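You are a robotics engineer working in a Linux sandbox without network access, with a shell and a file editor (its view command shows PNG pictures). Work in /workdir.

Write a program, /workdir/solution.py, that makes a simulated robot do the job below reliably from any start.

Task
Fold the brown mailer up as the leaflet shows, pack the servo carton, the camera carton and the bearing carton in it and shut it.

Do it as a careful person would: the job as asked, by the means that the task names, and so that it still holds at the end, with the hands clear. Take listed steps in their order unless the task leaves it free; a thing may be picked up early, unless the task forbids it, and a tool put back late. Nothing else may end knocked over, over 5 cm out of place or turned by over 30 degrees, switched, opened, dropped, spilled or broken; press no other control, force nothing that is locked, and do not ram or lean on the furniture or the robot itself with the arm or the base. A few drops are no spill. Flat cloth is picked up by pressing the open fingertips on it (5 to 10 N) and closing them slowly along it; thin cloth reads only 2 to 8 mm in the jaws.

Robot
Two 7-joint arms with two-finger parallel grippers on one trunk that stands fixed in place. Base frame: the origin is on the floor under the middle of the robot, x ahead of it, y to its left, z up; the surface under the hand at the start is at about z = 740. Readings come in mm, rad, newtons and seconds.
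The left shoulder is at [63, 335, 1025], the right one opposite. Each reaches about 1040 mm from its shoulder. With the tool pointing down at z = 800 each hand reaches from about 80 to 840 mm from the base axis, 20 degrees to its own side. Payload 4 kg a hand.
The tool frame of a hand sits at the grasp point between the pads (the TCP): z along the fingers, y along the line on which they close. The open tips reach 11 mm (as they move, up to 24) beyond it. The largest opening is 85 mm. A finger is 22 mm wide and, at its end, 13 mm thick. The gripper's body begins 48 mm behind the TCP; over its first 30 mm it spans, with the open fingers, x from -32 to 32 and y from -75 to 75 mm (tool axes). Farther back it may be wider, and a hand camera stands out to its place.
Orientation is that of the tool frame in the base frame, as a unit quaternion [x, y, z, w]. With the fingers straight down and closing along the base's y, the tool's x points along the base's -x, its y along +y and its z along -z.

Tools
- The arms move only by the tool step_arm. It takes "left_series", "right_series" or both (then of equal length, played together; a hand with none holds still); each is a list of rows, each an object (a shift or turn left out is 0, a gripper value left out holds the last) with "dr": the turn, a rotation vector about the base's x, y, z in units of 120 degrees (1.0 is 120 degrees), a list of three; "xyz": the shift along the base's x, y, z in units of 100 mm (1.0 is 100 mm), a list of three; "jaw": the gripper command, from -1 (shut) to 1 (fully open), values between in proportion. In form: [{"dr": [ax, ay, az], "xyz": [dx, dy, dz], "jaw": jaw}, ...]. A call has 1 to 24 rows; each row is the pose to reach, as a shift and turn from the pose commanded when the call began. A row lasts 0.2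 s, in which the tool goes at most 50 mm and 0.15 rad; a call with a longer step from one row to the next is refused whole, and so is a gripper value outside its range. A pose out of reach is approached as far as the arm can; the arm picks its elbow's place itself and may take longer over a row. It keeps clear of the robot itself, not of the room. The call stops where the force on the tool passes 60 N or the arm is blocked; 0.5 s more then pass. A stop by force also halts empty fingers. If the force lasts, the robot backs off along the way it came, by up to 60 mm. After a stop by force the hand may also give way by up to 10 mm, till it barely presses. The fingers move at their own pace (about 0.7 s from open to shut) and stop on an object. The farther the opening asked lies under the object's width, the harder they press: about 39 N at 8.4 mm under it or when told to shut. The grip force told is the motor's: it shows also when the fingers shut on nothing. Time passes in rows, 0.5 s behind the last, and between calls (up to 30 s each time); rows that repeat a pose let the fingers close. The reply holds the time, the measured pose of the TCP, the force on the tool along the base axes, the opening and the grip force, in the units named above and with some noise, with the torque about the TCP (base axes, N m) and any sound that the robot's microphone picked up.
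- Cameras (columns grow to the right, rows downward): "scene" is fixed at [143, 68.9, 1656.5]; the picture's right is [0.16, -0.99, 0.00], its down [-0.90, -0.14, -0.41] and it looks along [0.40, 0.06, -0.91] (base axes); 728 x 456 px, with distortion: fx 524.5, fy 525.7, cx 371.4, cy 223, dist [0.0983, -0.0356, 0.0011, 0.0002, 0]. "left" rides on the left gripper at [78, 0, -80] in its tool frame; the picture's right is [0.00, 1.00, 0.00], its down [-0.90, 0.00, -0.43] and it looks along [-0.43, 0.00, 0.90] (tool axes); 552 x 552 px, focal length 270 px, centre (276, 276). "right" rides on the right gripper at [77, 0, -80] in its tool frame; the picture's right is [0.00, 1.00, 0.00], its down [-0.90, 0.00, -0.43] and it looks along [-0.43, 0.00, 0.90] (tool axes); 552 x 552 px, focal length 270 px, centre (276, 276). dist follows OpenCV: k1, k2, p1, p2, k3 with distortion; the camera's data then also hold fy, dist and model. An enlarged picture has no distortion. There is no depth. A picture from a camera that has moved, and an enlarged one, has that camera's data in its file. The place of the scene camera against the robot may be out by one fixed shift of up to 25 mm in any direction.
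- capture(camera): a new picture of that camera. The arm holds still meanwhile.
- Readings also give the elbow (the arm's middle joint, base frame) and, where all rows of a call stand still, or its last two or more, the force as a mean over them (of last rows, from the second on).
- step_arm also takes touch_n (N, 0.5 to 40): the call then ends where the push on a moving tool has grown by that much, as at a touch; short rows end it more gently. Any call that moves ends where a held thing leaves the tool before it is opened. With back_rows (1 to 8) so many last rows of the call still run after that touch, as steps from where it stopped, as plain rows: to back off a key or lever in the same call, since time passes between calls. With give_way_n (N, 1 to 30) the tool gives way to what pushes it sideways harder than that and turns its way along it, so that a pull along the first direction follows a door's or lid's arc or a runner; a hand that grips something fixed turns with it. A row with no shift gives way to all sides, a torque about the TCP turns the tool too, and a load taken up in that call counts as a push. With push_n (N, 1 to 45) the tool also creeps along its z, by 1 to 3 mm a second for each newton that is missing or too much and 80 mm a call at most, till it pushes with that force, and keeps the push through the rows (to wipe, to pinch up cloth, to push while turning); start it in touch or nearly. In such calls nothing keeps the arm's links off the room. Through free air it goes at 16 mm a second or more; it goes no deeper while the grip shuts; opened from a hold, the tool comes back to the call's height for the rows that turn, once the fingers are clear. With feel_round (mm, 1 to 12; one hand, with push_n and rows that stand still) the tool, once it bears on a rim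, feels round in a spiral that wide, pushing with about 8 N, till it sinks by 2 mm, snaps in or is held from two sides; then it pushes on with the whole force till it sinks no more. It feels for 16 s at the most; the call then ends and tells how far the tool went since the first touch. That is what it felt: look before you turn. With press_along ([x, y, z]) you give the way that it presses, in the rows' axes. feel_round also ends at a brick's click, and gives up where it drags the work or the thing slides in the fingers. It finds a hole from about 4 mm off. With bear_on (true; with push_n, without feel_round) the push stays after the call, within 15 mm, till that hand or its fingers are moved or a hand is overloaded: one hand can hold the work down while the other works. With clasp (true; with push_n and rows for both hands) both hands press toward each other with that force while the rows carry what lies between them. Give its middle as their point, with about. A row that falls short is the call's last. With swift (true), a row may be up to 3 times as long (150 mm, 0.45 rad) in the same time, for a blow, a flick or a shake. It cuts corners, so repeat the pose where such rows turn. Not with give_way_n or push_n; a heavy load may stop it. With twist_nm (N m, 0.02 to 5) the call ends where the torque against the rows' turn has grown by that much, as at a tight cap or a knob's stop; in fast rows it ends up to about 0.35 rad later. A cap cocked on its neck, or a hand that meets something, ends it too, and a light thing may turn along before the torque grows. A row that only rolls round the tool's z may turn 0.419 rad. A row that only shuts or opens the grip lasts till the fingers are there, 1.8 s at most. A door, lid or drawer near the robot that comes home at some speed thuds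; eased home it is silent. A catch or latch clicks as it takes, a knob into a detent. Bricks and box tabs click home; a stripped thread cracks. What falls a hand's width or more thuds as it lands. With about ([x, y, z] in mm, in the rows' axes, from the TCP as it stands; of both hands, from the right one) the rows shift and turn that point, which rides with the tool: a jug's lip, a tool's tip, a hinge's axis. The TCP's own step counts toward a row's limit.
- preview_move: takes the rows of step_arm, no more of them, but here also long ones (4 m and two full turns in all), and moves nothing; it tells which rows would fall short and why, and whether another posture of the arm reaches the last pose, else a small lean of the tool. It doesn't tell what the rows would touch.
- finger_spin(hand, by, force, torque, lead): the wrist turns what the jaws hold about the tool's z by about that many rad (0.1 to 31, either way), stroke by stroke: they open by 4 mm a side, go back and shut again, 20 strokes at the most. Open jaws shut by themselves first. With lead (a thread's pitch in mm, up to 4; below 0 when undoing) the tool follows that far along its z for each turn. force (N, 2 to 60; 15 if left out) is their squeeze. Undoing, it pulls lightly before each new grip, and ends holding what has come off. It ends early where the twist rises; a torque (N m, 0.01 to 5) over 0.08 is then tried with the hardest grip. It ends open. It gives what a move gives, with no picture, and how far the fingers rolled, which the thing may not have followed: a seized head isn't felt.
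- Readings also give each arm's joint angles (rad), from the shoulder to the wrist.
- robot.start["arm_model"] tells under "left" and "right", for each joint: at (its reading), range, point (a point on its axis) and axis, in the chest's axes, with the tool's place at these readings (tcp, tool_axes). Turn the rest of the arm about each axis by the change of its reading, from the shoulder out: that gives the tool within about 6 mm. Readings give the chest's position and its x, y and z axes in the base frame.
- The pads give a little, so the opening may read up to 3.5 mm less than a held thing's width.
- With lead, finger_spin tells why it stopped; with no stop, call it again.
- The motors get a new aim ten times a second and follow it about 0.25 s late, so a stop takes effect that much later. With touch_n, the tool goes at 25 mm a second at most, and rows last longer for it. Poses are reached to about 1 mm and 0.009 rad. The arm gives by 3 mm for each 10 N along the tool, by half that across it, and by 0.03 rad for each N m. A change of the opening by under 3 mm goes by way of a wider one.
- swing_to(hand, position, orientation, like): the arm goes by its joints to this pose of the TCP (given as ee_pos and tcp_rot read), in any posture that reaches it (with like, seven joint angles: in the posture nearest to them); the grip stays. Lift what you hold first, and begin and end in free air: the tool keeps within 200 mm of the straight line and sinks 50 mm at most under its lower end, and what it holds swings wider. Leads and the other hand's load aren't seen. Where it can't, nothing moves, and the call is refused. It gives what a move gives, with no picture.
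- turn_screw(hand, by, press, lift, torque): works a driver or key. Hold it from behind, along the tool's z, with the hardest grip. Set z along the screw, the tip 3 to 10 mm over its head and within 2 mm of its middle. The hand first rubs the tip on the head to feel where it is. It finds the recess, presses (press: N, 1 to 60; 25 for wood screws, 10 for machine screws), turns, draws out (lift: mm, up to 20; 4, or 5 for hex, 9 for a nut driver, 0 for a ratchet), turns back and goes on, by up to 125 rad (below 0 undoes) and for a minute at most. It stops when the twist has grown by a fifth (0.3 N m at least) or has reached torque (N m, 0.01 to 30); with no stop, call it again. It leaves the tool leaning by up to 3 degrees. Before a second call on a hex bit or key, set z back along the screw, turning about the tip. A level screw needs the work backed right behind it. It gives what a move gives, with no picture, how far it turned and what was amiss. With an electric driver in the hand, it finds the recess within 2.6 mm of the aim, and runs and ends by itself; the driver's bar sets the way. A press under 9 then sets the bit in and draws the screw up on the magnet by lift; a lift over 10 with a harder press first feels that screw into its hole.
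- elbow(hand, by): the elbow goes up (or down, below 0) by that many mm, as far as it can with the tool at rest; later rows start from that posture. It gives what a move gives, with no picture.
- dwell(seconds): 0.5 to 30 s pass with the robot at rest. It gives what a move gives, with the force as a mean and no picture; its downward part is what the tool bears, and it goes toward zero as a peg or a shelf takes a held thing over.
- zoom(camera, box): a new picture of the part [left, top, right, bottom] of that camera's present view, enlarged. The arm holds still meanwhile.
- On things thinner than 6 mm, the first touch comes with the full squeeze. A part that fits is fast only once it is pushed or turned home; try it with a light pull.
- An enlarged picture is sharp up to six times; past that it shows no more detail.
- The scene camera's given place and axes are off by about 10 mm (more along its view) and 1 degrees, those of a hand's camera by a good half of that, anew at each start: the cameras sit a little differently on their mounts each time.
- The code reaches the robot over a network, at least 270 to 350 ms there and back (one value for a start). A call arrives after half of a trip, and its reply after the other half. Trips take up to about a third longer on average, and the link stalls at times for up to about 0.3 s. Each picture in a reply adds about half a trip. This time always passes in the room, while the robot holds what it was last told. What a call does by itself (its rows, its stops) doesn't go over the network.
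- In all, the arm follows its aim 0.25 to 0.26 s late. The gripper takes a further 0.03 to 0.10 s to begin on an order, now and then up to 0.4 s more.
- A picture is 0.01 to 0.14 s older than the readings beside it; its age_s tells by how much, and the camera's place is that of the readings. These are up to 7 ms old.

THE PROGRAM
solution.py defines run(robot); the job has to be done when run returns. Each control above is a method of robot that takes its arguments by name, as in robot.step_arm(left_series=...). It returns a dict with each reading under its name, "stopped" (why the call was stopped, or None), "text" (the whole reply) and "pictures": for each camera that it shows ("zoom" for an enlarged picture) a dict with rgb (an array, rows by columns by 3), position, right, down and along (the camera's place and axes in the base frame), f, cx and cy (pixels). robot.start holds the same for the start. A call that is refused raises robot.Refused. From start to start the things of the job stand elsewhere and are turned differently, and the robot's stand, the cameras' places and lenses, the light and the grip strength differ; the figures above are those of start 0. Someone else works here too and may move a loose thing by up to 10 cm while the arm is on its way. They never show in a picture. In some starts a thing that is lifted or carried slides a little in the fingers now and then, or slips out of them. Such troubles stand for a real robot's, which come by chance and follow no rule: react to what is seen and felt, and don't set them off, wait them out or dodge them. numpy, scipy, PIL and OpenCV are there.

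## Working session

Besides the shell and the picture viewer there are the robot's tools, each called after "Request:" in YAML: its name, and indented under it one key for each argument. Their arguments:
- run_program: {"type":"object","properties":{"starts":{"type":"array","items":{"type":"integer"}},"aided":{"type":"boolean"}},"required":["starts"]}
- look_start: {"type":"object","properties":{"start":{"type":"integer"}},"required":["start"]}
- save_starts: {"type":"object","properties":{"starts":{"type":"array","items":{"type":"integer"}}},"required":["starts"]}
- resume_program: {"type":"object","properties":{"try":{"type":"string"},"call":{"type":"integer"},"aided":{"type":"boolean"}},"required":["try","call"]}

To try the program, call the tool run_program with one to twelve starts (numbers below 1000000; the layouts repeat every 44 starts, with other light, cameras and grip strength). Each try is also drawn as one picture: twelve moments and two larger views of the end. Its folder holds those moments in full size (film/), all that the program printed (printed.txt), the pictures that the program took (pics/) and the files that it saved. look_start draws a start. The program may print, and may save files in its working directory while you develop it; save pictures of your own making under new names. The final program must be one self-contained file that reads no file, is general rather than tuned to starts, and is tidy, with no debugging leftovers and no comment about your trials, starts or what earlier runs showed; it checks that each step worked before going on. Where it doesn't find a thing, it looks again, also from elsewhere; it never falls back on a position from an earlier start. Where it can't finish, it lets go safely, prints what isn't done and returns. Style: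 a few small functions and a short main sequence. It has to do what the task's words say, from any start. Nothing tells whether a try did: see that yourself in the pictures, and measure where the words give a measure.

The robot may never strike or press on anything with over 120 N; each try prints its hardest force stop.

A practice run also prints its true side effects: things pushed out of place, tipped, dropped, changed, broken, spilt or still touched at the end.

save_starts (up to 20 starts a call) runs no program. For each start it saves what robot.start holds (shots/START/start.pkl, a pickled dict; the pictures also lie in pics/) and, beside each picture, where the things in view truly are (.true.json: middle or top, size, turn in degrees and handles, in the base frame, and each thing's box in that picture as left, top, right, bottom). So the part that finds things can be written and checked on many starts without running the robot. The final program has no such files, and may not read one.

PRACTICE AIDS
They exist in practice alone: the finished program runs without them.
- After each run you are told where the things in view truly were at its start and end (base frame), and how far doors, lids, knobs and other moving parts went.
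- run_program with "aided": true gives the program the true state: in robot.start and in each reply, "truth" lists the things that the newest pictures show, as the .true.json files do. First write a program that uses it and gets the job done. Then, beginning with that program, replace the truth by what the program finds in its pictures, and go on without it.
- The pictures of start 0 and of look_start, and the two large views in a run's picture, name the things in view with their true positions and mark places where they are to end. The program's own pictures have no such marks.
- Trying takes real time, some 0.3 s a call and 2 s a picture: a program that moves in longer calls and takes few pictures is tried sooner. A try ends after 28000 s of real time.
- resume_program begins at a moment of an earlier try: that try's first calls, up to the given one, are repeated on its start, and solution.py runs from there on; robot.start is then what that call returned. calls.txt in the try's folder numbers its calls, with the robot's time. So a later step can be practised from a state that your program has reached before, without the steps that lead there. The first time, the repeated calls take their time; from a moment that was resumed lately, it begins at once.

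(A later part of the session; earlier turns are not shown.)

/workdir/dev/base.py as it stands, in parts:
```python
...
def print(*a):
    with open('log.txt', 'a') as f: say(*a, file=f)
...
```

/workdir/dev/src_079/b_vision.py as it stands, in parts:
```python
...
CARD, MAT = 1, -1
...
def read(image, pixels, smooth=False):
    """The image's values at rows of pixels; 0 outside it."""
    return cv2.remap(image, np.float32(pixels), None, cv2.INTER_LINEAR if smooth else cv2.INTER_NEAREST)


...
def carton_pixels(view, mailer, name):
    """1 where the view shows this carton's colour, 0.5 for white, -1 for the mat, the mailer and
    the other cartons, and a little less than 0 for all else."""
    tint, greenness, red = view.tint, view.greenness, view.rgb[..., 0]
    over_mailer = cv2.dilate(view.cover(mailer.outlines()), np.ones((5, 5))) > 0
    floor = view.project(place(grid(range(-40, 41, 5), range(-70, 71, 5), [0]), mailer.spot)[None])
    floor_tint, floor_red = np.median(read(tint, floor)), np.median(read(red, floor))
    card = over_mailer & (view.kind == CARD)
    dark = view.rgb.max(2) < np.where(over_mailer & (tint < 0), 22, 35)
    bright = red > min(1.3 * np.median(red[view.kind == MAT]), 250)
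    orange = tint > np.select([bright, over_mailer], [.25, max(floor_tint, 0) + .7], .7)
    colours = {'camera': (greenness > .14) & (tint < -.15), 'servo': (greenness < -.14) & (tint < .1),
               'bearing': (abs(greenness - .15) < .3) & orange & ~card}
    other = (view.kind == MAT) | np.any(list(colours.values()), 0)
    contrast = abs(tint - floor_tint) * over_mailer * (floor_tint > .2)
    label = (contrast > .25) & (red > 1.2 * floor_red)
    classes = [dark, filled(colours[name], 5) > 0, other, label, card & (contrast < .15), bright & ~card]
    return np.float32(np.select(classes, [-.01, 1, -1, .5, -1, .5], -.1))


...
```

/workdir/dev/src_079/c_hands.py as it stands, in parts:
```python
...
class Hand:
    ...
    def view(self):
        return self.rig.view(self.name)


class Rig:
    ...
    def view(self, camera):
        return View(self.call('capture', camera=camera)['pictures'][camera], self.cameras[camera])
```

```bash
cd /workdir/dev; PYTHONPATH=. python3 - <<'E'
from ed import *
import inspect; print(inspect.getsource(sub))
E
cd /workdir; python3 - <<'E'
f='dev/src/b_vision.py'; s=open(f).read()
a="    other = (view.kind == MAT) | np.any(list(colours.values()), 0)\n"
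b="    other = (view.kind == MAT) & (red < 245) | np.any(list(colours.values()), 0)\n"
assert s.count(a)==1; open(f,'w').write(s.replace(a,b))
E
cat dev/src/g_fold.py dev/src/h_main.py
```

```text
def sub(f,a,b,n=1):
    p='/workdir/dev/src/'+f; s=open(p).read(); assert s.count(a)>=1,(f,a); open(p,'w').write(s.replace(a,b) if n==0 else s.replace(a,b,n))

# ---------------------------------------------------------------- folding

def retire(hand):
    """Takes a hand out of the other's way, to the side of the mailer."""
    hand.let_go()
    q = hand.placed(pose(-20, 220, 140, 0, 10))
    if not hand.is_at(q, 15):
        hand.travel(q)


def hold(hand, post, height, force=24):
    """Holds the mailer down with the fingertips at this pose."""
    if not np.array_equal(hand.post, post):
        hand.let_go()
        approach(hand, post, height)
        hand.work(post + shift(z=8), mm=25, sync=True)
        hand.work(post, mm=4)
        hand.bear(force)
        hand.post = post
    hand.keep_bearing()


def hold_floor(hand):
    if not hand.bearing:
        retire(hand.other)
    hold(hand, pose(-8, 15, 5, -4, 15), 130, 34)


def hold_ridge(hand):
    """Takes a fresh hold on the top of a side wall, clear of the lid's way."""
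    def astride(x, y, z):
        return pose(x, y, z, 0, 18, 90, 40)

    if not hand.bearing:
        retire(hand.other)
        retire(hand)
        hand.travel(hand.placed(astride(-25, 220, 140)))
        approach(hand, astride(-25, 105, 100))
        hand.work(astride(-25, 92, 69), mm=25)
    hand.let_go()
    hold(hand, astride(-15, 92, 61), 69, 30)


def lift_edge(hand, edge, out, length, azimuth):
    """Bends a flat panel up by pushing its free edge toward its crease and raising it along an arc."""
    def arc(angle, push):
        inward = length * (1 - cos(angle)) + push * cos(angle) - 11
        height = (length - .3 * push) * sin(angle) - sink * cos(angle)
        return pose(*(edge - vec(*out) * inward), height, azimuth=azimuth)

    push, sink = -7, 1.5
    approach(hand, arc(0, push), 90)
    hand.work(arc(0, push) + shift(z=7), mm=25, rest=1, sync=True)
    hand.sync()
    for _ in range(13):
        hand.work(arc(0, push), mm=3, rest=2)
        against, bearing = hand.force()[:2] @ hand.rig.mailer.along(out[0], out[1] * hand.side), hand.force()[2]
        if against > 13 and (bearing > 3 or sink == 5):
            break
        sink = min(sink + np.clip(6 - bearing, 0, 5) / 3, 5)
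        if bearing > 2 or (sink == 5 and push > -7):
            push = np.clip(push + np.clip(15 - against, 0, 7) / 1.2, 5, 22)
        elif sink == 5:  # the table ends short of the finger, so it feels for it closer to the panel
            push, sink = -2, 1.5
            hand.work(arc(0, -7) + shift(z=6), arc(0, push) + shift(z=6), mm=5, rest=1)
    hand.work(*[arc(angle, push) for angle in range(3, 61, 3)])
    hand.work(arc(60, -5), arc(30, -25))


def raise_front(rig):
    """Lifts the front wall's edge, then sweeps the wall well past upright so that it stays up."""
    def sweep(angle):
        overhang = max(cos(angle), 0)
        x = 62 + 46 * cos(angle) + sin(angle) + 15 * overhang
        return pose(-x, 45 * s, 1 + 46 * sin(angle) - cos(angle) - 8 * overhang, azimuth=azimuth)

    hand, post = roles_for_front(rig)
    s = np.sign(post[1])
    if rig.mailer.angles['front'] < 20:
        hold(hand.other, pose(30, -27 * s, 6, 4, 18 * s, 0), 90, 34)
        lift_edge(hand, (-112, 30 * s), (-1, 0), 61, 180)
        confirm(hand, 'front', 25, 20)
    azimuth = easy_azimuth(hand, [(-130, 45 * s, 20), (-70, 45 * s, 50), (0, 45 * s, 130)])
    hold(hand.other, post, 45)
    approach(hand, sweep(22) + shift(x=-8), 60)
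    hand.work(sweep(22) + shift(x=-8), mm=25, sync=True)
    hand.work(*map(sweep, range(24, 143, 6)), rest=2)
    hand.work(sweep(143), sweep(148))
    rig.wait(15)
    hand.work(*map(sweep, (140, 125, 110, 95, 80, 70)))
    hand.rise(105)
    hand.work(pose(0, 45 * s, 130, azimuth=azimuth, gap=60))
    rig.mailer.expect({'left front ear': -8, 'right front ear': -8}, 4)
    confirm(hand, 'front', 85, 68)
    clear_hands(rig)


def go_home(hand):
    hand.travel(home(hand), max(hand.rig.mailer.rim()[:, 2].max() + 30, 110))


def clear_hands(rig):
    """Takes both hands home, the one that holds the mailer down last."""
    for hand in sorted(rig.hands, key=lambda hand: hand.bearing):
        go_home(hand)


def carry(hand, spot):
    """Drags the mailer to this place, a quarter turn at a time: by its front wall, or by a locked side."""
    rig = hand.rig
    for _ in range(5):
        if rig.mailer.near(spot, 20, 5):
            return
        clear_hands(rig)
        way = way_between(rig.table, rig.mailer.spot, spot)
        way = [Frame(*step) for step in way if abs(step[2] - way[0, 2]) < 100]
        s = min((1, -1), key=lambda s: abs(posture(hand.side, way[len(way) // 2].at(-53, 0, 42, azimuth=90 * s))[6]))
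        locked = rig.mailer.angles[f'{hand.name} outer'] > 80
        pinch = pose(-28, 84.5 * hand.side, 44, -14) if locked else pose(-53, -35 * s, 42, azimuth=90 * s)
        mirrored = pinch * (1, hand.side, 1, 1, 1, hand.side, 1)
        approach(hand, with_gap(mirrored, 45), 100)
        hand.work(with_gap(mirrored, 45), mm=25, sync=True)
        hand.work(mirrored, rest=3)
        hand.work(mirrored + shift(z=8))
        hand.move(*[step.at(*pinch + shift(z=8)) for step in way[1:]], way[-1].at(*pinch), mm=20, sync=False)
        hand.move(way[-1].at(*with_gap(pinch, 30)), rest=2)
        hand.rise(110)
        rig.mailer.spot = way[-1].spot
        look(rig, [hand.view()])
    raise Failed('the mailer does not stay where it is put')


def raise_back(hand):
    """Lifts the tuck, pinches it and swings the lid with the back wall well past upright."""
    def arc(angle, gap=0):
        lean = -np.clip((angle - 85) / 2.2, 0, 26)
        radius = 160.2 + np.interp(angle, [0, 10, 45, 95, 135], [0, 2, 0, 0, 5])
        return pose(51 + radius * cos(angle) + 27 * sin(lean), 15, 1 + radius * sin(angle) + 27 * cos(lean),
                    lean, 0, -90, gap)

    rig, angles = hand.rig, hand.rig.mailer.angles
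    first = np.clip(angles['back'] + .6 * angles['lid'], 0, 85)
    straddle = arc(first, 60) + shift(x=27 * cos(first), z=-17 * cos(first))
    if first + angles['tuck'] < 23:
        hold(hand.other, pose(5, -12, 5, -4, 15), 90, 34)
        lift_edge(hand, (266, 10), (1, 0), 54.6, 180)
        confirm(hand, 'tuck', 28, 23)
    hold(hand.other, pose(0, 190, 6.6, 0, 25, -90, 65), 90)
    approach(hand, straddle, straddle[2] + 90)
    hand.work(straddle, mm=25, sync=True)
    hand.work(arc(first, 60), mm=5)
    hand.work(arc(first), rest=3)
    hand.work(*[arc(angle) for angle in (3, 6, 9, 12, 16, *range(20, 143, 7), 144, 149) if angle > first])
    rig.wait(20)
    hand.work(*map(arc, range(132, 84, -7)))
    hand.work(arc(86, 60), rest=2, sync=True)
    hand.rise(245)
    hand.work(pose(-10, 15, 245, azimuth=-90, gap=60))
    rig.mailer.expect({'lid': 7, 'tuck': 0, 'left wing': 0, 'right wing': 0}, 4)
    confirm(hand, 'back', 82, 72)
    clear_hands(rig)


def fold_ear(hand, wall):
    """Sweeps the ear of the front or back wall in over the floor with a leaning finger."""
    def sweep(angle, off=1):
        out, inward = vec(0, 1), vec(-s * sin(82), 0)
        x, y = ((s * 54, 92.6) + (30 * cos(angle) + off * sin(angle)) * out
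                + (30 * sin(angle) - off * cos(angle)) * inward)
        return pose(x + s * 11 * np.clip(3 * cos(angle), -1, 1), y, 17, 0, 45)

    s, crease = 1 if wall == 'back' else -1, f'{hand.name} {wall} ear'
    hold_floor(hand.other)
    approach(hand, sweep(0, 19) + shift(y=50), 110)
    hand.work(sweep(0, 19) + shift(y=50, z=30), sweep(0, 19), sync=True)
    hand.lower_elbow()
    hand.work(*map(sweep, np.linspace(0, 155, 20)))
    hand.rig.wait(8)
    hand.work(*map(sweep, np.linspace(155, 90, 5)), sweep(90, 36))
    hand.work(sweep(90, 36) + shift(y=40, z=50), sync=True)
    hand.rig.mailer.expect({wall: 76}, 5)
    confirm(hand, crease, 88, 55, steady=True)


def square_walls(hand):
    """Pushes the front and back walls upright again, as folding the ears leans them out."""
    def tip(x, y, z):
        return pose(x, y, z, 0, 45)

    hold_floor(hand.other)
    approach(hand, tip(-88, 72, 90))
    hand.work(tip(-88, 72, 40), sync=True)
    hand.work(tip(-61, 72, 40), mm=6, rest=1)
    hand.work(tip(-88, 72, 40), tip(-88, 170, 70), tip(125, 190, 110), tip(125, 112, 110), sync=True)
    hand.work(tip(54, 112, 110), mm=10, rest=1, sync=True)
    hand.work(tip(100, 112, 110), tip(100, 190, 110), mm=15, sync=True)
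    hand.rig.mailer.expect({'front': 86}, 3)
    retire(hand)
    confirm(hand, 'back', 82, 72)


def raise_side(hand):
    """Lifts the side's inner wall, pinches it and pulls the outer wall up by it."""
    def arc(angle, gap=0):
        ridge = (angle + 90) / 2
        return pose(-10, 87.2 + 60.6 * cos(angle) + 5.4 * cos(ridge), 29 + 58.6 * sin(angle) + 5.4 * sin(ridge),
                    gap=gap)

    hold_floor(hand.other)
    if hand.rig.mailer.angles[f'{hand.name} inner'] < 18:
        lift_edge(hand, (-24, 212), (0, 1), 61.5, -90)
        confirm(hand, f'{hand.name} inner', 25, 18)
    approach(hand, pose(-10, 181, 11, gap=70), 70)
    hand.work(pose(-10, 181, 11, gap=70), mm=25, sync=True)
    hand.work(arc(0, 70), mm=5)
    hand.work(arc(0), rest=3)
    hand.work(*map(arc, range(5, 91, 5)), rest=2)
    hand.work(arc(75), arc(60), arc(60, 50), rest=2)
    hand.rise(140)
    retire(hand)
    confirm(hand, f'{hand.name} outer', 42, 30)


def roll_side(hand):
    """Pushes the side upright, and rolls the inner wall over the ears with one finger while
    the other backs the outer wall."""
    def fork(out, z, lean, gap=0):
        return pose(-8, 87.2 + out + gap / 2 * cos(lean), z - gap / 2 * sin(lean), 0, lean, gap=gap)

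    def rolled(angle):
        lean, behind = np.interp(angle, [60, 90, 135, 170], [40, 30, 15, 0]), np.interp(angle, [40, 60], [11.3, 0])
        out = -5.4 * sin(angle / 2) - 35 * sin(angle) + cos(angle) + behind * cos(lean)
        z = 61.6 + 5.4 * cos(angle / 2) + 35 * cos(angle) + sin(angle) - behind * sin(lean)
        room = np.interp(angle, [90, 135], [9, 1.5])
        return fork(out, z, lean, np.interp(angle, [15, 55], [0, 1]) * (room - out) / cos(lean))

    approach(hand, fork(135, 50, 40), 150)
    hand.work(fork(135, 50, 40), sync=True)
    hand.work(*[fork(10 + 101 * cos(angle), 101 * sin(angle) - 7, 40) for angle in range(35, 91, 5)], rest=1)
    hand.lower_elbow()
    hand.work(*map(rolled, np.linspace(4, 180, 48)), rest=1)
    hand.work(with_gap(rolled(180), 0), rest=3)
    hand.lower_elbow()


def lock_side(hand):
    """Rolls the side in, then presses its ridge down and squeezes it till the tab clicks into the floor."""
    def astride(x, z, lean, gap):
        return pose(x, 88.2 - gap / 2, z, lean, gap=gap)

    rig, clicks = hand.rig, hand.rig.clicks
    hold_floor(hand.other)
    roll_side(hand)
    hand.work(astride(-8, 28, 0, 16), astride(33, 32, -37, 16), astride(33, 22, -37, 12), rest=2)
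    for z in range(14, 0, -3):
        hand.work(astride(33, z, -37, 12), mm=2, rest=2)
        if hand.force()[2] > 9:
            break
    for depth in (9, 12, 15):
        squeezed = astride(33, z, -37, 0) + shift(y=-3.7)
        hand.work(astride(33, z, -37, 12), squeezed, rest=4)
        hand.work(squeezed - shift(z=depth), mm=2, rest=1)
        hand.work(astride(33, z - depth, -37, 13), rest=3)
        rig.wait(1)
        if rig.clicks > clicks:
            break
    hand.work(astride(33, 30, -37, 20), astride(-8, 90, 0, 30))
    retire(hand)
    locked = {'front ear': 90, 'back ear': 90, 'outer': 90, 'ridge': 85, 'inner': 95}
    locked = {f'{hand.name} {name}': angle for name, angle in locked.items()} | {'front': 86, 'back': 85}
    rig.mailer.expect(locked, 1)
    confirm(hand, f'{hand.name} outer', 90, 82)
    rig.mailer.expect(locked, .8)


# ---------------------------------------------------------------- shutting

def look_from_behind(hand):
    hold_ridge(hand.other)
    if not hand.is_at(hand.placed(LOOKOUT)):
        hand.travel(hand.placed(LOOKOUT + shift(y=90)))
    approach(hand, LOOKOUT)


def fold_tuck(hand):
    """Pinches the tuck of the upright lid from the side and turns it forward about its crease."""
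    def pinch(angle, gap=0, y=58):
        return pose(58 - 26 * sin(angle), y, 161 + 26 * cos(angle), 0, 90, 90 - angle, gap)

    hold_ridge(hand.other)
    approach(hand, OVERLOOK)
    hand.travel(hand.placed(pinch(0, 80, 150)), 240)
    hand.work(pinch(0, 80), mm=25, sync=True)
    hand.work(pinch(0), rest=3)
    hand.work(*map(pinch, range(4, 113, 6)), rest=1)
    hand.work(*map(pinch, range(104, 51, -6)))
    hand.work(pinch(56, 36), rest=2)
    hand.work(pinch(56, 36, 150), mm=25)
    hand.travel(hand.placed(OVERLOOK))
    confirm(hand, 'tuck', 52, 25)


def fold_wing(hand):
    """Bends a wing of the upright lid forward with one finger while the other backs the lid."""
    def fork(rear, out, gap):
        return pose(rear - gap / 2, 83.2 + out, 105, 0, 60, -90, gap)

    def push(angle):
        pad = (np.interp(angle, [20, 45, 100, 130], (48, 45, 53, 57)) - 38 * sin(angle)
               + np.interp(angle, [75, 100, 130], [11.3, 0, -3]))
        gap = np.interp(angle, [20, 60], [0, 1]) * (np.interp(angle, [100, 140], [69, 58]) - pad)
        return fork(pad + gap, 38 * cos(angle) + sin(angle), gap)

    look_from_behind(hand)
    hand.travel(hand.placed(fork(105, 70, 0)))
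    hand.work(fork(105, 38, 0), sync=True)
    hand.work(*map(push, np.linspace(0, 166, 41)), rest=1)
    hand.rig.wait(.5)
    hand.work(*map(push, np.linspace(158, 74, 10)), fork(77, 80, 50))
    hand.work(LOOKOUT + shift(y=70), sync=True)
    hand.travel(hand.placed(LOOKOUT))
    confirm(hand, f'{hand.name} wing', 90, 75, steady=True)


def shut(hand):
    """Tips the lid forward, guides the tuck in behind the front wall and presses the lid down."""
    def on_lid(slope, along, lean, gap, off=1, tilt=8):
        x = 55 - along * cos(slope) + off * sin(slope) - gap / 2 * cos(lean)
        z = 61.6 + along * sin(slope) + off * cos(slope) + gap / 2 * sin(lean) + 11 * sin(tilt)
        return pose(x, 15, z, lean, tilt, -90, gap)

    def behind(slope, off=1):
        return on_lid(slope, 88, 0, 0, off + 11.3 * sin(slope), np.interp(slope, [45, 80], [8, 22]))

    rig = hand.rig
    look_from_behind(hand)
    rig.station = None
    rig.mailer.expect({'lid': 52}, 5)
    hand.work(behind(96, 17), mm=25)
    hand.work(*map(behind, np.linspace(96, 38, 15)), on_lid(32, 99, 0, 0), rest=1)
    hand.work(on_lid(37, 89, 0, 46), rest=3)
    hand.work(on_lid(37, 70, -18, 36), mm=3, rest=1)
    hand.work(*[on_lid(slope, 70, slope - 55, 36) for slope in range(35, 22, -2)], rest=1)
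    hand.work(on_lid(18, 70, -18, 36), on_lid(14, 70, -5, 40), mm=3, rest=1)
    hand.other.let_go()
    hand.work(on_lid(11, 68, 0, 60), on_lid(7, 66, 0, 60), on_lid(-3, 66, 0, 60), mm=3, rest=2)
    rig.wait(5)
    hand.travel(hand.placed(LOOKOUT))
    rig.mailer.expect({'tuck': 88}, 1.5)
    confirm(hand, 'lid', 92, 85)


def square_ends(hand):
    """Pushes the back and front walls of the shut mailer upright."""
    look_from_behind(hand)
    for off, on, lean in ((84, 63, 25), (-82, -61, 0)):
        clear, pressed = (pose(x, 30, 50, 0, lean, -90) for x in (off, on))
        hand.travel(hand.placed(clear), 110)
        hand.work(pressed, mm=4, rest=2)
        hand.work(clear)
    hand.travel(hand.placed(LOOKOUT))
    hand.rig.mailer.expect({'front': 90, 'back': 90}, 1.5)
    confirm(hand, 'lid', 92, 85)
    clear_hands(hand.rig)
# ---------------------------------------------------------------- the job

def draw_back(hand):
    """Puts a held carton back, opens the fingers, draws them off the work and takes them home."""
    hand.let_go()
    held, hand.load = hand.load and hand.reading('opening') > hand.aim[6] + 4, None
    if held:
        hand.travel(with_gap(hand.taken_at, hand.aim[6]) + shift(z=35), 100)
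        set_down(hand, hand.taken_at + shift(z=1))
    hand.sync()
    q = with_gap(hand.aim, min(hand.reading('opening') + 12, 85))
    hand.move(q, rest=2)
    hand.move(q - shift(*tool_axes(q)[:, 2] * np.clip(200 - q[2], 0, 50)), mm=20)
    go_home(hand)


def back_off(rig):
    """Clears both hands of the work, the one that holds it down last."""
    for hand in sorted(rig.hands, key=lambda hand: hand.bearing):
        for clear in (draw_back, draw_back, lambda hand: hand.swing(home(hand))):
            try:
                clear(hand)
                break
            except Failed as why:
                print(f'backing off: {why}')


def attempt(rig, step, arguments):
    """Does a step with the mailer in its place; where that fails, backs off and tries again."""
    for _ in range(5):
        try:
            if rig.station is not None:
                carry(rig.right, rig.station)
            return step(*arguments)
        except (Failed, ValueError, cv2.error) as why:
            print(f'{step.__name__}: {why}')
            back_off(rig)
    raise Failed(step.__name__)


def move_on(rig):
    """Takes the mailer to the place for the next folds."""
    rig.station = rig.table.sides_place if rig.mailer.angles['back'] > 60 else rig.table.back_place
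    carry(rig.right, rig.station)


def list_steps(rig):
    """The parts of the job, each with the steps that do it."""
    left, right = rig.hands
    ears = [(fold_ear, hand, wall) for hand in rig.hands for wall in ('back', 'front')]
    return {
        'find the blank': [(survey, rig)],
        'raise the front wall': [(make_room, rig), (raise_front, rig)],
        'raise the back wall': [(make_room, rig), (move_on, rig), (raise_back, left)],
        'fold the ears in': [(move_on, rig), *ears, (square_walls, right)],
        'lock the side walls': [(raise_side, right), (raise_side, left), (lock_side, left), (lock_side, right)],
        'pack the servo carton': [(put_in, right, 'servo', -12, 2.5), (slide_aside, right, 'servo', -65)],
        'pack the camera carton': [(put_in, right, 'camera', 36, 16.5, -15), (slide_aside, right, 'camera', 67)],
        'pack the bearing carton': [(put_in, right, 'bearing', -2, 19.5)],
        'fold the wings and the tuck': [(fold_wing, left), (fold_tuck, right), (fold_wing, right)],
        'shut the lid': [(shut, right), (square_ends, right)]}


def run(robot):
    rig = Rig(robot)
    to_do = list_steps(rig)
    try:
        for part, steps in list(to_do.items()):
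            for step, *arguments in steps:
                attempt(rig, step, arguments)
            del to_do[part]
    except Failed:
        print('Not done:', ', '.join(to_do))
    else:
        print('The mailer is folded, packed and shut.')
```

```bash
cd /workdir; cat dev/src/a_geometry.py dev/src/c_hands.py dev/src/d_plan.py
```

```text
"""Folds the mailer, packs the three cartons into it and shuts it.

Lengths are in mm and angles in degrees; heights count from the table top. The mailer's own
frame lies in the middle of its floor, with x toward the lid and y to the left.
"""
import contextlib
import itertools
import re

import cv2
import numpy as np
from scipy.spatial.transform import Rotation

TABLE = np.array([0, 0, 740.0])
SIDE = {'left': 1, 'right': -1}


class Failed(Exception):
    """A step did not work; the text says what is not done."""


# ---------------------------------------------------------------- geometry

def vec(*values):
    return np.array(values, float)


def unit(vector):
    return vector / np.linalg.norm(vector)


def sin(angle):
    return np.sin(np.radians(angle))


def cos(angle):
    return np.cos(np.radians(angle))


def wrap(angle, period=360):
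    return (angle + period / 2) % period - period / 2


def turn(rotation_vector):
    return cv2.Rodrigues(np.radians(vec(*rotation_vector)))[0]


def grid(*axes):
    return np.stack(np.meshgrid(*axes, indexing='ij'), -1).reshape(-1, len(axes)).astype(float)


def place(points, spots):
    """Points of a thing in the base frame, for one (x, y, yaw) of the thing or for many."""
    x, y, yaw = np.moveaxis(np.asarray(spots, float)[..., None], -2, 0)
    px, py, pz = np.asarray(points, float).T
    return np.stack(np.broadcast_arrays(x + cos(yaw) * px - sin(yaw) * py,
                                        y + sin(yaw) * px + cos(yaw) * py, pz), -1)


def pose(x, y, z, lean_x=0, lean_y=0, azimuth=180, gap=0):
    """A hand's pose: where its fingertips are, the way the tool's back leans, the side its
    camera is on, and the opening of the fingers."""
    return vec(x, y, z, lean_x, lean_y, azimuth, gap)


def shift(x=0, y=0, z=0):
    return vec(x, y, z, 0, 0, 0, 0)


def with_gap(q, gap):
    return vec(*q[:6], gap)


class Frame:
    """The place of a thing on the table."""

    def __init__(self, x, y, yaw):
        self.spot = vec(x, y, yaw)

    def along(self, x, y):
        return place([(x, y, 0)], (0, 0, self.spot[2]))[0, :2]

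    def at(self, x, y, z, lean_x=0, lean_y=0, azimuth=180, gap=0):
        """A hand's pose that is given in this frame."""
        return pose(*place([(x, y, z)], self.spot)[0], *self.along(lean_x, lean_y),
                    azimuth + self.spot[2], gap)

    def local(self, spot):
        """The x and y of a place in this frame."""
        return place([(*(spot - self.spot)[:2], 0)], (0, 0, -self.spot[2]))[0, :2]

    def near(self, spot, mm, degrees):
        error = self.spot - spot
        return np.hypot(*error[:2]) < mm and abs(wrap(error[2])) < degrees


# ---------------------------------------------------------------- the mailer

def list_panels():
    """name: (the panel it hangs on, the way it points, how far out its crease is, outline)"""
    def scaled(points, sx, sy):
        return [(sx * x, sy * y) for x, y in points]

    def across(points):
        return points + scaled(points[::-1], 1, -1)

    def lengthwise(points):
        return points + scaled(points[::-1], -1, 1)

    panels = {
        'floor': (None, (0, 0), 0, across([(-51.2, 87.2), (51.2, 87.2)])),
        'front': ('floor', (-1, 0), 51.2, across(
            [(-51.2, 84.6), (-111.8, 84.6), (-111.8, 11.3), (-106, 9.5), (-101.5, 3)])),
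        'back': ('floor', (1, 0), 51.2, across([(51.2, 84.6), (111.7, 84.6)])),
        'lid': ('back', (1, 0), 111.7, across([(111.7, 77.7), (211.4, 77.7)])),
        'tuck': ('lid', (1, 0), 211.4, across(
            [(211.4, 72.8), (244, 72.8), (252.5, 70.7), (259.7, 65.7), (264, 59.5), (266, 51)]))}
    ear = [(54.5, 84.6), (55.5, 129), (58.4, 131.4), (94, 131.4), (108.4, 106.8), (109.8, 84.6)]
    wing = [(115, 77.7), (115.5, 84), (119.7, 95.5), (124.9, 103.1), (132.3, 111), (143.1, 120),
            (155.5, 128.8), (187, 128.8), (206, 77.7)]
    for side, s in SIDE.items():
        for name, parent, crease, outline in (
                ('front ear', 'front', 84.6, scaled(ear, -1, 1)),
                ('back ear', 'back', 84.6, ear),
                ('wing', 'lid', 77.7, wing),
                ('outer', 'floor', 87.2, lengthwise([(52.6, 87.2), (52.6, 147.8)])),
                ('ridge', side + ' outer', 147.8, lengthwise([(48.7, 147.8), (48.7, 153.2)])),
                ('inner', side + ' ridge', 153.2,
                 lengthwise([(48.5, 153.2), (45.5, 212), (10, 212), (8, 214.5)]))):
            panels[f'{side} {name}'] = (parent, (0, s), crease, scaled(outline, 1, s))
    return panels


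def rim_of(outline, spacing=7):
    """Points along an outline, each with the direction that points out of it."""
    corners = np.c_[outline, np.ones(len(outline))]
    up = (0, 0, np.sign(cv2.contourArea(np.float32(outline), oriented=True)))
    points, outward = [], []
    for a, b in zip(corners, np.roll(corners, -1, 0)):
        length = np.linalg.norm(b - a)
        count = int(length / spacing)
        points += [a + (b - a) * (k + .5) / count for k in range(count)]
        outward += [np.cross(b - a, up) / length] * count
    return np.array(points), np.array(outward)


PANELS = list_panels()
RIMS = {name: rim_of(panel[3]) for name, panel in PANELS.items()}
CREASES = list(PANELS)[1:]


class Mailer(Frame):
    """The mailer's place and the angles of its creases, as last seen and as expected."""

    def __init__(self, x, y, yaw, angles=None):
        super().__init__(x, y, yaw)
        self.angles = dict.fromkeys(CREASES, 0.0) | (angles or {})
        self.expected = dict.fromkeys(CREASES, (0, .3))

    def expect(self, angles, doubt):
        self.angles.update(angles)
        self.expected.update({name: (angle, doubt) for name, angle in angles.items()})

    def hinged(self):
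        """The turn and shift of each panel from where it lies in the flat blank."""
        moves = {'floor': (np.eye(3), np.zeros(3))}
        for name in CREASES:
            parent, (dx, dy), crease, _ = PANELS[name]
            fold, hinge = turn(vec(dy, -dx, 0) * self.angles[name]), vec(dx * crease, dy * crease, 1)
            turned, shifted = moves[parent]
            moves[name] = turned @ fold, shifted + turned @ (hinge - fold @ hinge)
        return moves

    def outlines(self):
        return [place(np.c_[PANELS[name][3], np.ones(len(PANELS[name][3]))] @ turned.T + shifted, self.spot)
                for name, (turned, shifted) in self.hinged().items()]

    def rim(self, out=0.0, up=0.0):
        """The edge points of all panels in the mailer's frame, moved out of and off each panel."""
        return np.vstack([(RIMS[name][0] + out * RIMS[name][1] + (0, 0, up)) @ turned.T + shifted
                          for name, (turned, shifted) in self.hinged().items()])


# ---------------------------------------------------------------- moving

UPPER_ARM, FOREARM = 421, 314


def tip_length(gap):
    """How far the fingertips reach beyond the tool's origin."""
    return np.interp(gap, [0, 21, 43, 64, 85], [24.1, 24.1, 22, 17.9, 11.2])


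def tool_axes(q):
    return turn((-q[4], q[3], 0)) @ turn((0, 0, q[5])) @ np.diag([1, -1, -1])


def wrist(q):
    return q[:3] - 334 * tool_axes(q)[:, 2]


def shoulder(side):
    return vec(60, 335 * side, 1025) - TABLE


def arm_line(side, q, out=70):
    """Shoulder, elbow, wrist and fingertips at this pose, with the elbow swung out by this angle."""
    reach = wrist(q) - shoulder(side)
    length, ahead = np.clip(np.linalg.norm(reach), 200, 730), unit(reach)
    along = (length ** 2 + UPPER_ARM ** 2 - FOREARM ** 2) / (2 * length)
    aside = turn(-side * out * ahead) @ unit(vec(0, 0, 1) - ahead[2] * ahead)
    elbow = shoulder(side) + along * ahead + np.sqrt(UPPER_ARM ** 2 - along ** 2) * aside
    return np.array([shoulder(side), elbow, wrist(q), q[:3]])


def posture(side, q):
    """The joint angles at this pose, with the elbow out so far that the wrist can roll both ways."""
    def joints(out):
        links = np.array([(0, 0, 1), *map(unit, np.diff(arm_line(side, q, out), axis=0))])
        hinges = [vec(0, 1, 0), *np.cross(links[:-1], links[1:]), -tool_axes(q)[:, 1]]
        twists = [np.arctan2(np.cross(a, b) @ link, a @ b) for a, b, link in zip(hinges, hinges[1:], links)]
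        bends = np.arccos((links[:-1] * links[1:]).sum(1))
        return np.degrees(np.insert(twists * vec(-side, side, side, side), (1, 2, 3), bends))
    return min(map(joints, (70, 80, 90, 55, 40)), key=lambda angles: max(abs(angles[6]), 165))


class Hand:
    """One arm, moved through fingertip poses."""

    def __init__(self, rig, name):
        self.rig, self.name, self.side = rig, name, SIDE[name]
        self.other = None
        self.bearing, self.post = 0, None
        self.load, self.taken_at = None, None
        self.aim = pose(0, 0, 0, gap=min(self.reading('opening'), 85))
        self.sync()

    def reading(self, key):
        return self.rig.reply[f'{self.name}_{key}']

    def joints(self):
        return np.degrees(self.reading('joint angles'))

    def force(self):
        return vec(*(self.rig.reply.get(f'{self.name}_mean force') or self.reading('wrist_force')))

    def is_free(self):
        return np.linalg.norm(self.force()) < 2.5

    def tool_frame(self, q):
        axes = tool_axes(q)
        return q[:3] + self.origin() - axes[:, 2] * tip_length(q[6]), axes

    def origin(self):
        return TABLE + self.rig.cameras[self.name].error[6:]

    def measured(self):
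        axes = Rotation.from_quat(self.reading('tcp_rot')).as_matrix()
        back, gap = -axes[:, 2], self.aim[6]
        slant = max(np.hypot(*back[:2]), 1e-9)
        lean = back[:2] / slant * np.degrees(np.arctan2(slant, back[2]))
        x, y, _ = turn((-lean[1], lean[0], 0)).T @ axes[:, 0]
        tip = self.reading('ee_pos') - self.origin() - back * tip_length(gap)
        return pose(*tip, *lean, np.degrees(np.arctan2(y, x)), gap)

    def is_at(self, q, within=6):
        return abs(wrap(self.measured() - q))[:6].max() < within

    def sync(self):
        self.aim = self.measured()

    def rows(self, way, mm):
        """The way cut into steps of at most so many mm."""
        rows, start = [], self.aim
        for end in way:
            end = pose(*end[:5], start[5] + wrap(end[5] - start[5]), end[6])
            length = np.linalg.norm(self.tool_frame(end)[0] - self.tool_frame(start)[0])
            angle = np.hypot(*(end - start)[3:5]) + abs(end - start)[5]
            rows += list(np.linspace(start, end, int(max(length / mm, angle / 8)) + 2)[1:])
            start = end
        return rows

    def play(self, rows, **options):
        origin, axes = self.tool_frame(self.aim)
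        series = [{'xyz': list((position - origin) / 100),
                   'dr': list(Rotation.from_matrix(turned @ axes.T).as_rotvec(degrees=True) / 120),
                   'jaw': float(np.clip(q[6] / 42.5 - 1, -1, 1))}
                  for q, (position, turned) in zip(rows, map(self.tool_frame, rows))]
        self.aim = rows[-1]
        return self.rig.call('step_arm', **{f'{self.name}_series': series}, **options)['stopped']

    def move(self, *way, mm=45, rest=0, sync=True):
        """Goes through the poses and rests for so many rows. With sync off, the way goes on
        from the pose last asked for, which keeps up a push."""
        if sync and self.is_free():
            self.sync()
        rows = self.rows(way, mm)
        rows += rows[-1:] * max(rest, mm > 30)
        stops = 0
        while rows:
            some, rows = rows[:24], rows[24:]
            why = self.play(some)
            if why:
                self.sync()
                self.check_grip()
                stops += 1
                row = re.search(r'row (\d+)', why)
                if stops > 3 or not row or not ('held thing' in why or self.other.name in why):
                    raise Failed(f'the {self.name} hand was {why}')
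                rows = self.rows(some[int(row.group(1)) - 1:] + rows, 45)
            self.other.keep_bearing(renew=bool(why))
        if self.is_free() and not self.is_at(self.aim, 4):
            self.sync()

    def lower(self, q):
        """Goes down to this pose, or to just over what the fingers or their load meet before."""
        if self.play(self.rows([q], 5), touch_n=6):
            self.sync()
            self.move(self.aim + shift(z=2 + .3 * self.force()[2]), sync=False)
            self.sync()

    def check_grip(self):
        if self.load and abs(self.reading('opening') - self.taken_at[6]) > 4:
            self.rig.cartons[self.load].spot[:2] = self.aim[:2]
            raise Failed(f'the {self.load} carton is not in the fingers')

    def placed(self, q):
        """A pose that is given in the mailer's frame, mirrored for the right hand."""
        return self.rig.mailer.at(*(q * vec(1, self.side, 1, 1, self.side, self.side, 1)))

    def work(self, *way, sync=False, **options):
        self.move(*map(self.placed, way), sync=sync, **options)

    def rise(self, height):
        self.sync()
        if self.aim[2] < height - 3:
            self.move(self.aim + shift(z=height - self.aim[2]))

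    def travel(self, q, height=0):
        """Goes to a pose by way of this height, and there takes the posture that suits the pose."""
        self.let_go()
        self.rise(height or q[2])
        end = q + shift(z=max(height - q[2], 0))
        joints = posture(self.side, end)
        if abs(joints - self.joints())[6] > 110:
            self.unwind(joints[6])
        self.move(end)
        if not self.is_at(end):
            self.move(end, rest=2)
        if not self.is_at(end):
            raise Failed(f'the {self.name} hand falls short of its aim')
        if abs(joints - self.joints()).max() > 15:
            self.swing(end)
        if height > q[2]:
            self.move(q)

    def swing(self, q):
        """Goes to a pose in free air and to its usual posture, however the arm was wound before."""
        position, axes = self.tool_frame(q)
        self.rig.call('swing_to', hand=self.name, position=list(position), like=list(np.radians(posture(self.side, q))),
                      orientation=list(Rotation.from_matrix(axes).as_quat()))
        self.sync()

    def unwind(self, roll):
        """Rolls the wrist to this angle; where there is no room for that, nearer to the shoulder."""
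        for _ in range(3):
            by = self.side * (posture(self.side, self.aim)[6] - roll)
            try:
                return self.swing(self.aim + pose(0, 0, 0, azimuth=by))
            except Failed:
                self.move(self.aim + shift(*90 * unit(shoulder(self.side)[:2] - self.aim[:2]), 15))

    def lower_elbow(self):
        """Takes the elbow well out, which keeps the wrist from straightening."""
        by = TABLE[2] + arm_line(self.side, self.aim, 85)[1, 2] - self.reading('elbow')[2]
        if by < -30:
            self.rig.call('elbow', hand=self.name, by=by)

    def bear(self, force):
        """Presses down, and keeps pressing while the other hand works."""
        self.play([self.aim] * 6, push_n=force, press_along=[0, 0, -1], bear_on=True)
        self.bearing = force

    def keep_bearing(self, renew=False):
        if self.bearing and (renew or self.force()[2] < .6 * self.bearing):
            self.sync()
            if self.aim[2] < self.post[2] - 10:
                raise Failed(f'the {self.name} hand has slipped off the mailer')
            self.bear(self.bearing)

    def let_go(self):
        """Takes the fingers straight up from what they press on."""
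        if self.bearing:
            self.bearing, self.post = 0, None
            self.rig.call('step_arm', **{f'{self.name}_series': [{'xyz': [0, 0, .4]}]})
            self.sync()

    def view(self):
        return self.rig.view(self.name)


class Rig:
    """The robot, its newest readings and what it knows of the mailer."""

    def __init__(self, robot):
        self.robot, self.reply = robot, robot.start
        self.cameras = {name: Camera() for name in ('left', 'right', 'scene')}
        self.left, self.right = self.hands = Hand(self, 'left'), Hand(self, 'right')
        self.left.other, self.right.other = self.right, self.left
        self.mailer, self.cartons, self.table, self.station = Mailer(0, 0, 0), {}, None, None
        self.clicks = 0

    def call(self, tool, **arguments):
        try:
            reply = getattr(self.robot, tool)(**arguments)
        except self.robot.Refused as why:
            raise Failed(f'{tool} was refused: {why}') from None
        if 'left_ee_pos' in reply:
            self.reply = reply
        self.clicks += 'click' in reply['text']
        return reply

    def wait(self, seconds):
        self.call('dwell', seconds=seconds)

    def view(self, camera):
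        return View(self.call('capture', camera=camera)['pictures'][camera], self.cameras[camera])


# ---------------------------------------------------------------- choosing where to work

def strain(side, poses, spots):
    """By how many mm these poses in the mailer's frame lie beyond an arm's easy reach."""
    wrists = place([wrist(pose(*q)) for q in poses], spots)
    reach = np.linalg.norm(wrists - shoulder(side), axis=-1)
    return np.max([265 - reach, reach - 700, 175 - wrists[..., 0], 0 * reach], 0).max(-1)


class Table:
    """Where things can stand on the mat, where the blank has room, which is also off its front edge,
    and how far it is to the tall things round the mat's back part."""

    def __init__(self, mat, front):
        self.mat = filled(mat, 21)
        self.support = depth_in(self.mat)
        self.room = depth_in(self.mat | (abs(MAP[..., 0] - (front + 180) / 2) < (front - 140) / 2))
        self.elbow_room = depth_in(self.mat | (MAP[..., 0] < front + 400))
        self.sides_place = place_for_sides(self)
        self.back_place = place_for_back(self, self.sides_place)

    @staticmethod
    def lack(depth, points, spots):
        """By how many mm these points in the mailer's frame lack 8 mm of this support or room."""
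        found = read(depth, cells(place([(x, y, 0) for x, y in points], np.reshape(spots, (-1, 3)))), True)
        return np.maximum(8 - found, 0).max(1)


BLANK_CORNERS = [(x, s * y) for s in (1, -1) for x, y in (
    (-112, 100), (-94, 132), (-46, 213), (0, 214), (46, 213), (120, 130), (187, 129), (260, 66), (266, 0))]


def place_for_sides(table):
    """Where the sides are folded and the mailer is packed and shut."""
    spots = grid(range(430, 530, 5), range(60, 280, 5), (8, 12, 16))
    cost = (table.lack(table.support, [(-52, 87), (-52, -87), (-24, 238), (-24, -238)], spots)
            + table.lack(table.room, [(50, 214), (50, -214), (150, 130), (150, -130), (130, 0)], spots)
            + strain(1, [(33, 82, 15, -37)], spots)
            + strain(-1, [(19, -10, 80, -8), (-9, 16, 80, -8), (94, -15, 150, 0, -22), (-22, -15, 124, 0, -8)], spots)
            + table.lack(table.support, [(-60, -345), (60, -345)], spots) * .15
            + abs(spots - (465, 145, 12)) @ (.08, .03, .3))
    return spots[cost.argmin()]


def place_for_back(table, near):
    """Where the back wall is raised, which needs room beyond the tuck."""
    spots = grid(range(320, 480, 5), range(40, 290, 10), range(0, 50, 5))
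    cost = (table.lack(table.support, [(-45, 87), (-45, -87), (-30, -190), (300, -30), (300, 50)], spots)
            + table.lack(table.room, BLANK_CORNERS, spots)
            + strain(1, [(284, 10, 0), (-98, 15, 108, -26)], spots)
            + strain(-1, [(5, -10, 0), (0, -190, 0, 0, -25)], spots)
            + abs(spots - (430, near[1], 5)) @ (.03, .05, .1))
    return spots[cost.argmin()]


def way_between(table, start, end):
    """Places through which the blank gets from one place to another, brushing against the least."""
    def way(bow, turning):
        share = np.linspace(0, 1, 13)[:, None]
        middles = np.array([place([(60, 0, 0)], spot)[0, :2] for spot in (start, end)])
        middle = middles[0] + share * (middles[1] - middles[0]) + sin(180 * share) * bow
        yaw = start[2] + share * turning
        return np.hstack([middle - 60 * np.hstack([cos(yaw), sin(yaw)]), yaw])

    def cost(option):
        spots = way(*option)
        return (table.lack(table.room, BLANK_CORNERS, spots).sum() + table.lack(table.support, [(30, 0)], spots).sum()
                + strain(-1, [(-53, 0, 50)], spots).max() + .05 * np.hypot(*option[0]) + .2 * abs(option[1]))

    short = wrap(end[2] - start[2])
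    turnings = [short, short - 360 * np.sign(short)] if abs(short) > 90 else [short]
    return way(*min(itertools.product(grid(range(-100, 61, 20), range(-100, 101, 20)), turnings), key=cost))


def crowding(hand, work, hold):
    """By how many mm the arms come too near each other at these poses in the mailer's frame."""
    lines = [arm_line(side, hand.rig.mailer.at(*q)) for side, q in ((hand.side, work), (-hand.side, hold))]
    ones, others = (np.linspace(line[:-1], line[1:], 12).reshape(-1, 3) for line in lines)
    return max(140 - np.linalg.norm(ones[:, None] - others, axis=2).min(), 0)


def roles_for_front(rig):
    """The hand that folds the front wall, and the pose in which the other holds the blank meanwhile."""
    def post(y, lean):
        return pose(0, y, 2 + 11 * sin(lean), 0, lean * np.sign(y), 90 * np.sign(y), 65)

    def cost(option):
        hand, y, lean = option
        s, spot = np.sign(y), rig.mailer.spot
        on_floor = pose(30, -27 * s, 0, 4, 18 * s)
        lifting = [(pose(x, -30 * s, z), on_floor) for x, z in ((-130, 0), (-130, 90), (-70, 50))]
        sweeping = [(pose(x, -45 * s, z), post(y, lean)) for x, z in ((-120, 20), (-50, 50), (-20, 25))]
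        return (sum(strain(hand.side, [work], spot) + strain(-hand.side, [hold], spot) + crowding(hand, work, hold)
                    for work, hold in lifting + sweeping)
                + 3 * rig.table.lack(rig.table.support, [(-40, y * 1.05), (40, y * 1.05)], spot)[0]
                - .1 * abs(y) + .1 * lean)

    hand, y, lean = min(itertools.product(rig.hands, (180, -180, 150, -150), (0, 20)), key=cost)
    return hand, post(-hand.side * y, lean)


def easy_azimuth(hand, poses):
    """The azimuth, as near 180 as may be, that keeps the wrist off its stop at these poses."""
    def winding(azimuth):
        return max(158, *[abs(posture(hand.side, hand.placed(pose(*q[:3], azimuth=azimuth)))[6]) for q in poses])

    return min((180, 165, 195, 150, 210), key=winding)


def parking(table, cartons, spots):
    """New places for the cartons that lie where the blank goes on these spots or the hands work, or are
    hard to get at; a carton stays unless the new place is clearly better."""
    blank = np.array([(x, y, 0) for x, y in BLANK_CORNERS[:9] + BLANK_CORNERS[:8:-1]])
    hands = (place(grid((-170, -110), (-50, 50), [0])[[0, 1, 3, 2]], spots[0]),
             place(grid((-100, 100), (-245, 245), [0])[[0, 1, 3, 2]], spots[-1]))
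    clear = -depth_in(patches([*place(blank, spots), *hands]))
    reach = np.linalg.norm(MAP + (0, 0, 345) - shoulder(-1), axis=2)
    needed = np.min([clear - 40, 700 - reach, table.elbow_room - 55], 0)
    ease = np.min([needed, table.elbow_room - 75, table.support - 28, reach - 280, MAP[..., 0] - 230], 0)
    places, moves = {name: carton.spot for name, carton in cartons.items()}, {}
    for name in sorted(places, key=lambda name: ease.flat[distance_to(places[name]).argmin()]):
        here = distance_to(places[name])
        apart = np.min([distance_to(spot) for other, spot in places.items() if other != name], 0) - 80
        best = (np.minimum(np.minimum(ease, apart), 12) - .02 * here).argmax()
        margin_here, margin_there = np.minimum(needed, apart).flat[[here.argmin(), best]]
        if margin_here < min(margin_there - 8, 0):
            places[name] = moves[name] = MAP.reshape(-1, 3)[best]
    return moves
```

```bash
cd /workdir; dev/mk final; cp solution.py dev/final_080.py; grep -c DEBUG solution.py; wc -l solution.py; awk 'length>120' solution.py | wc -l; python3 -c "import solution"
```

```text
1550 lines 02:49
0
1549 solution.py
0
```

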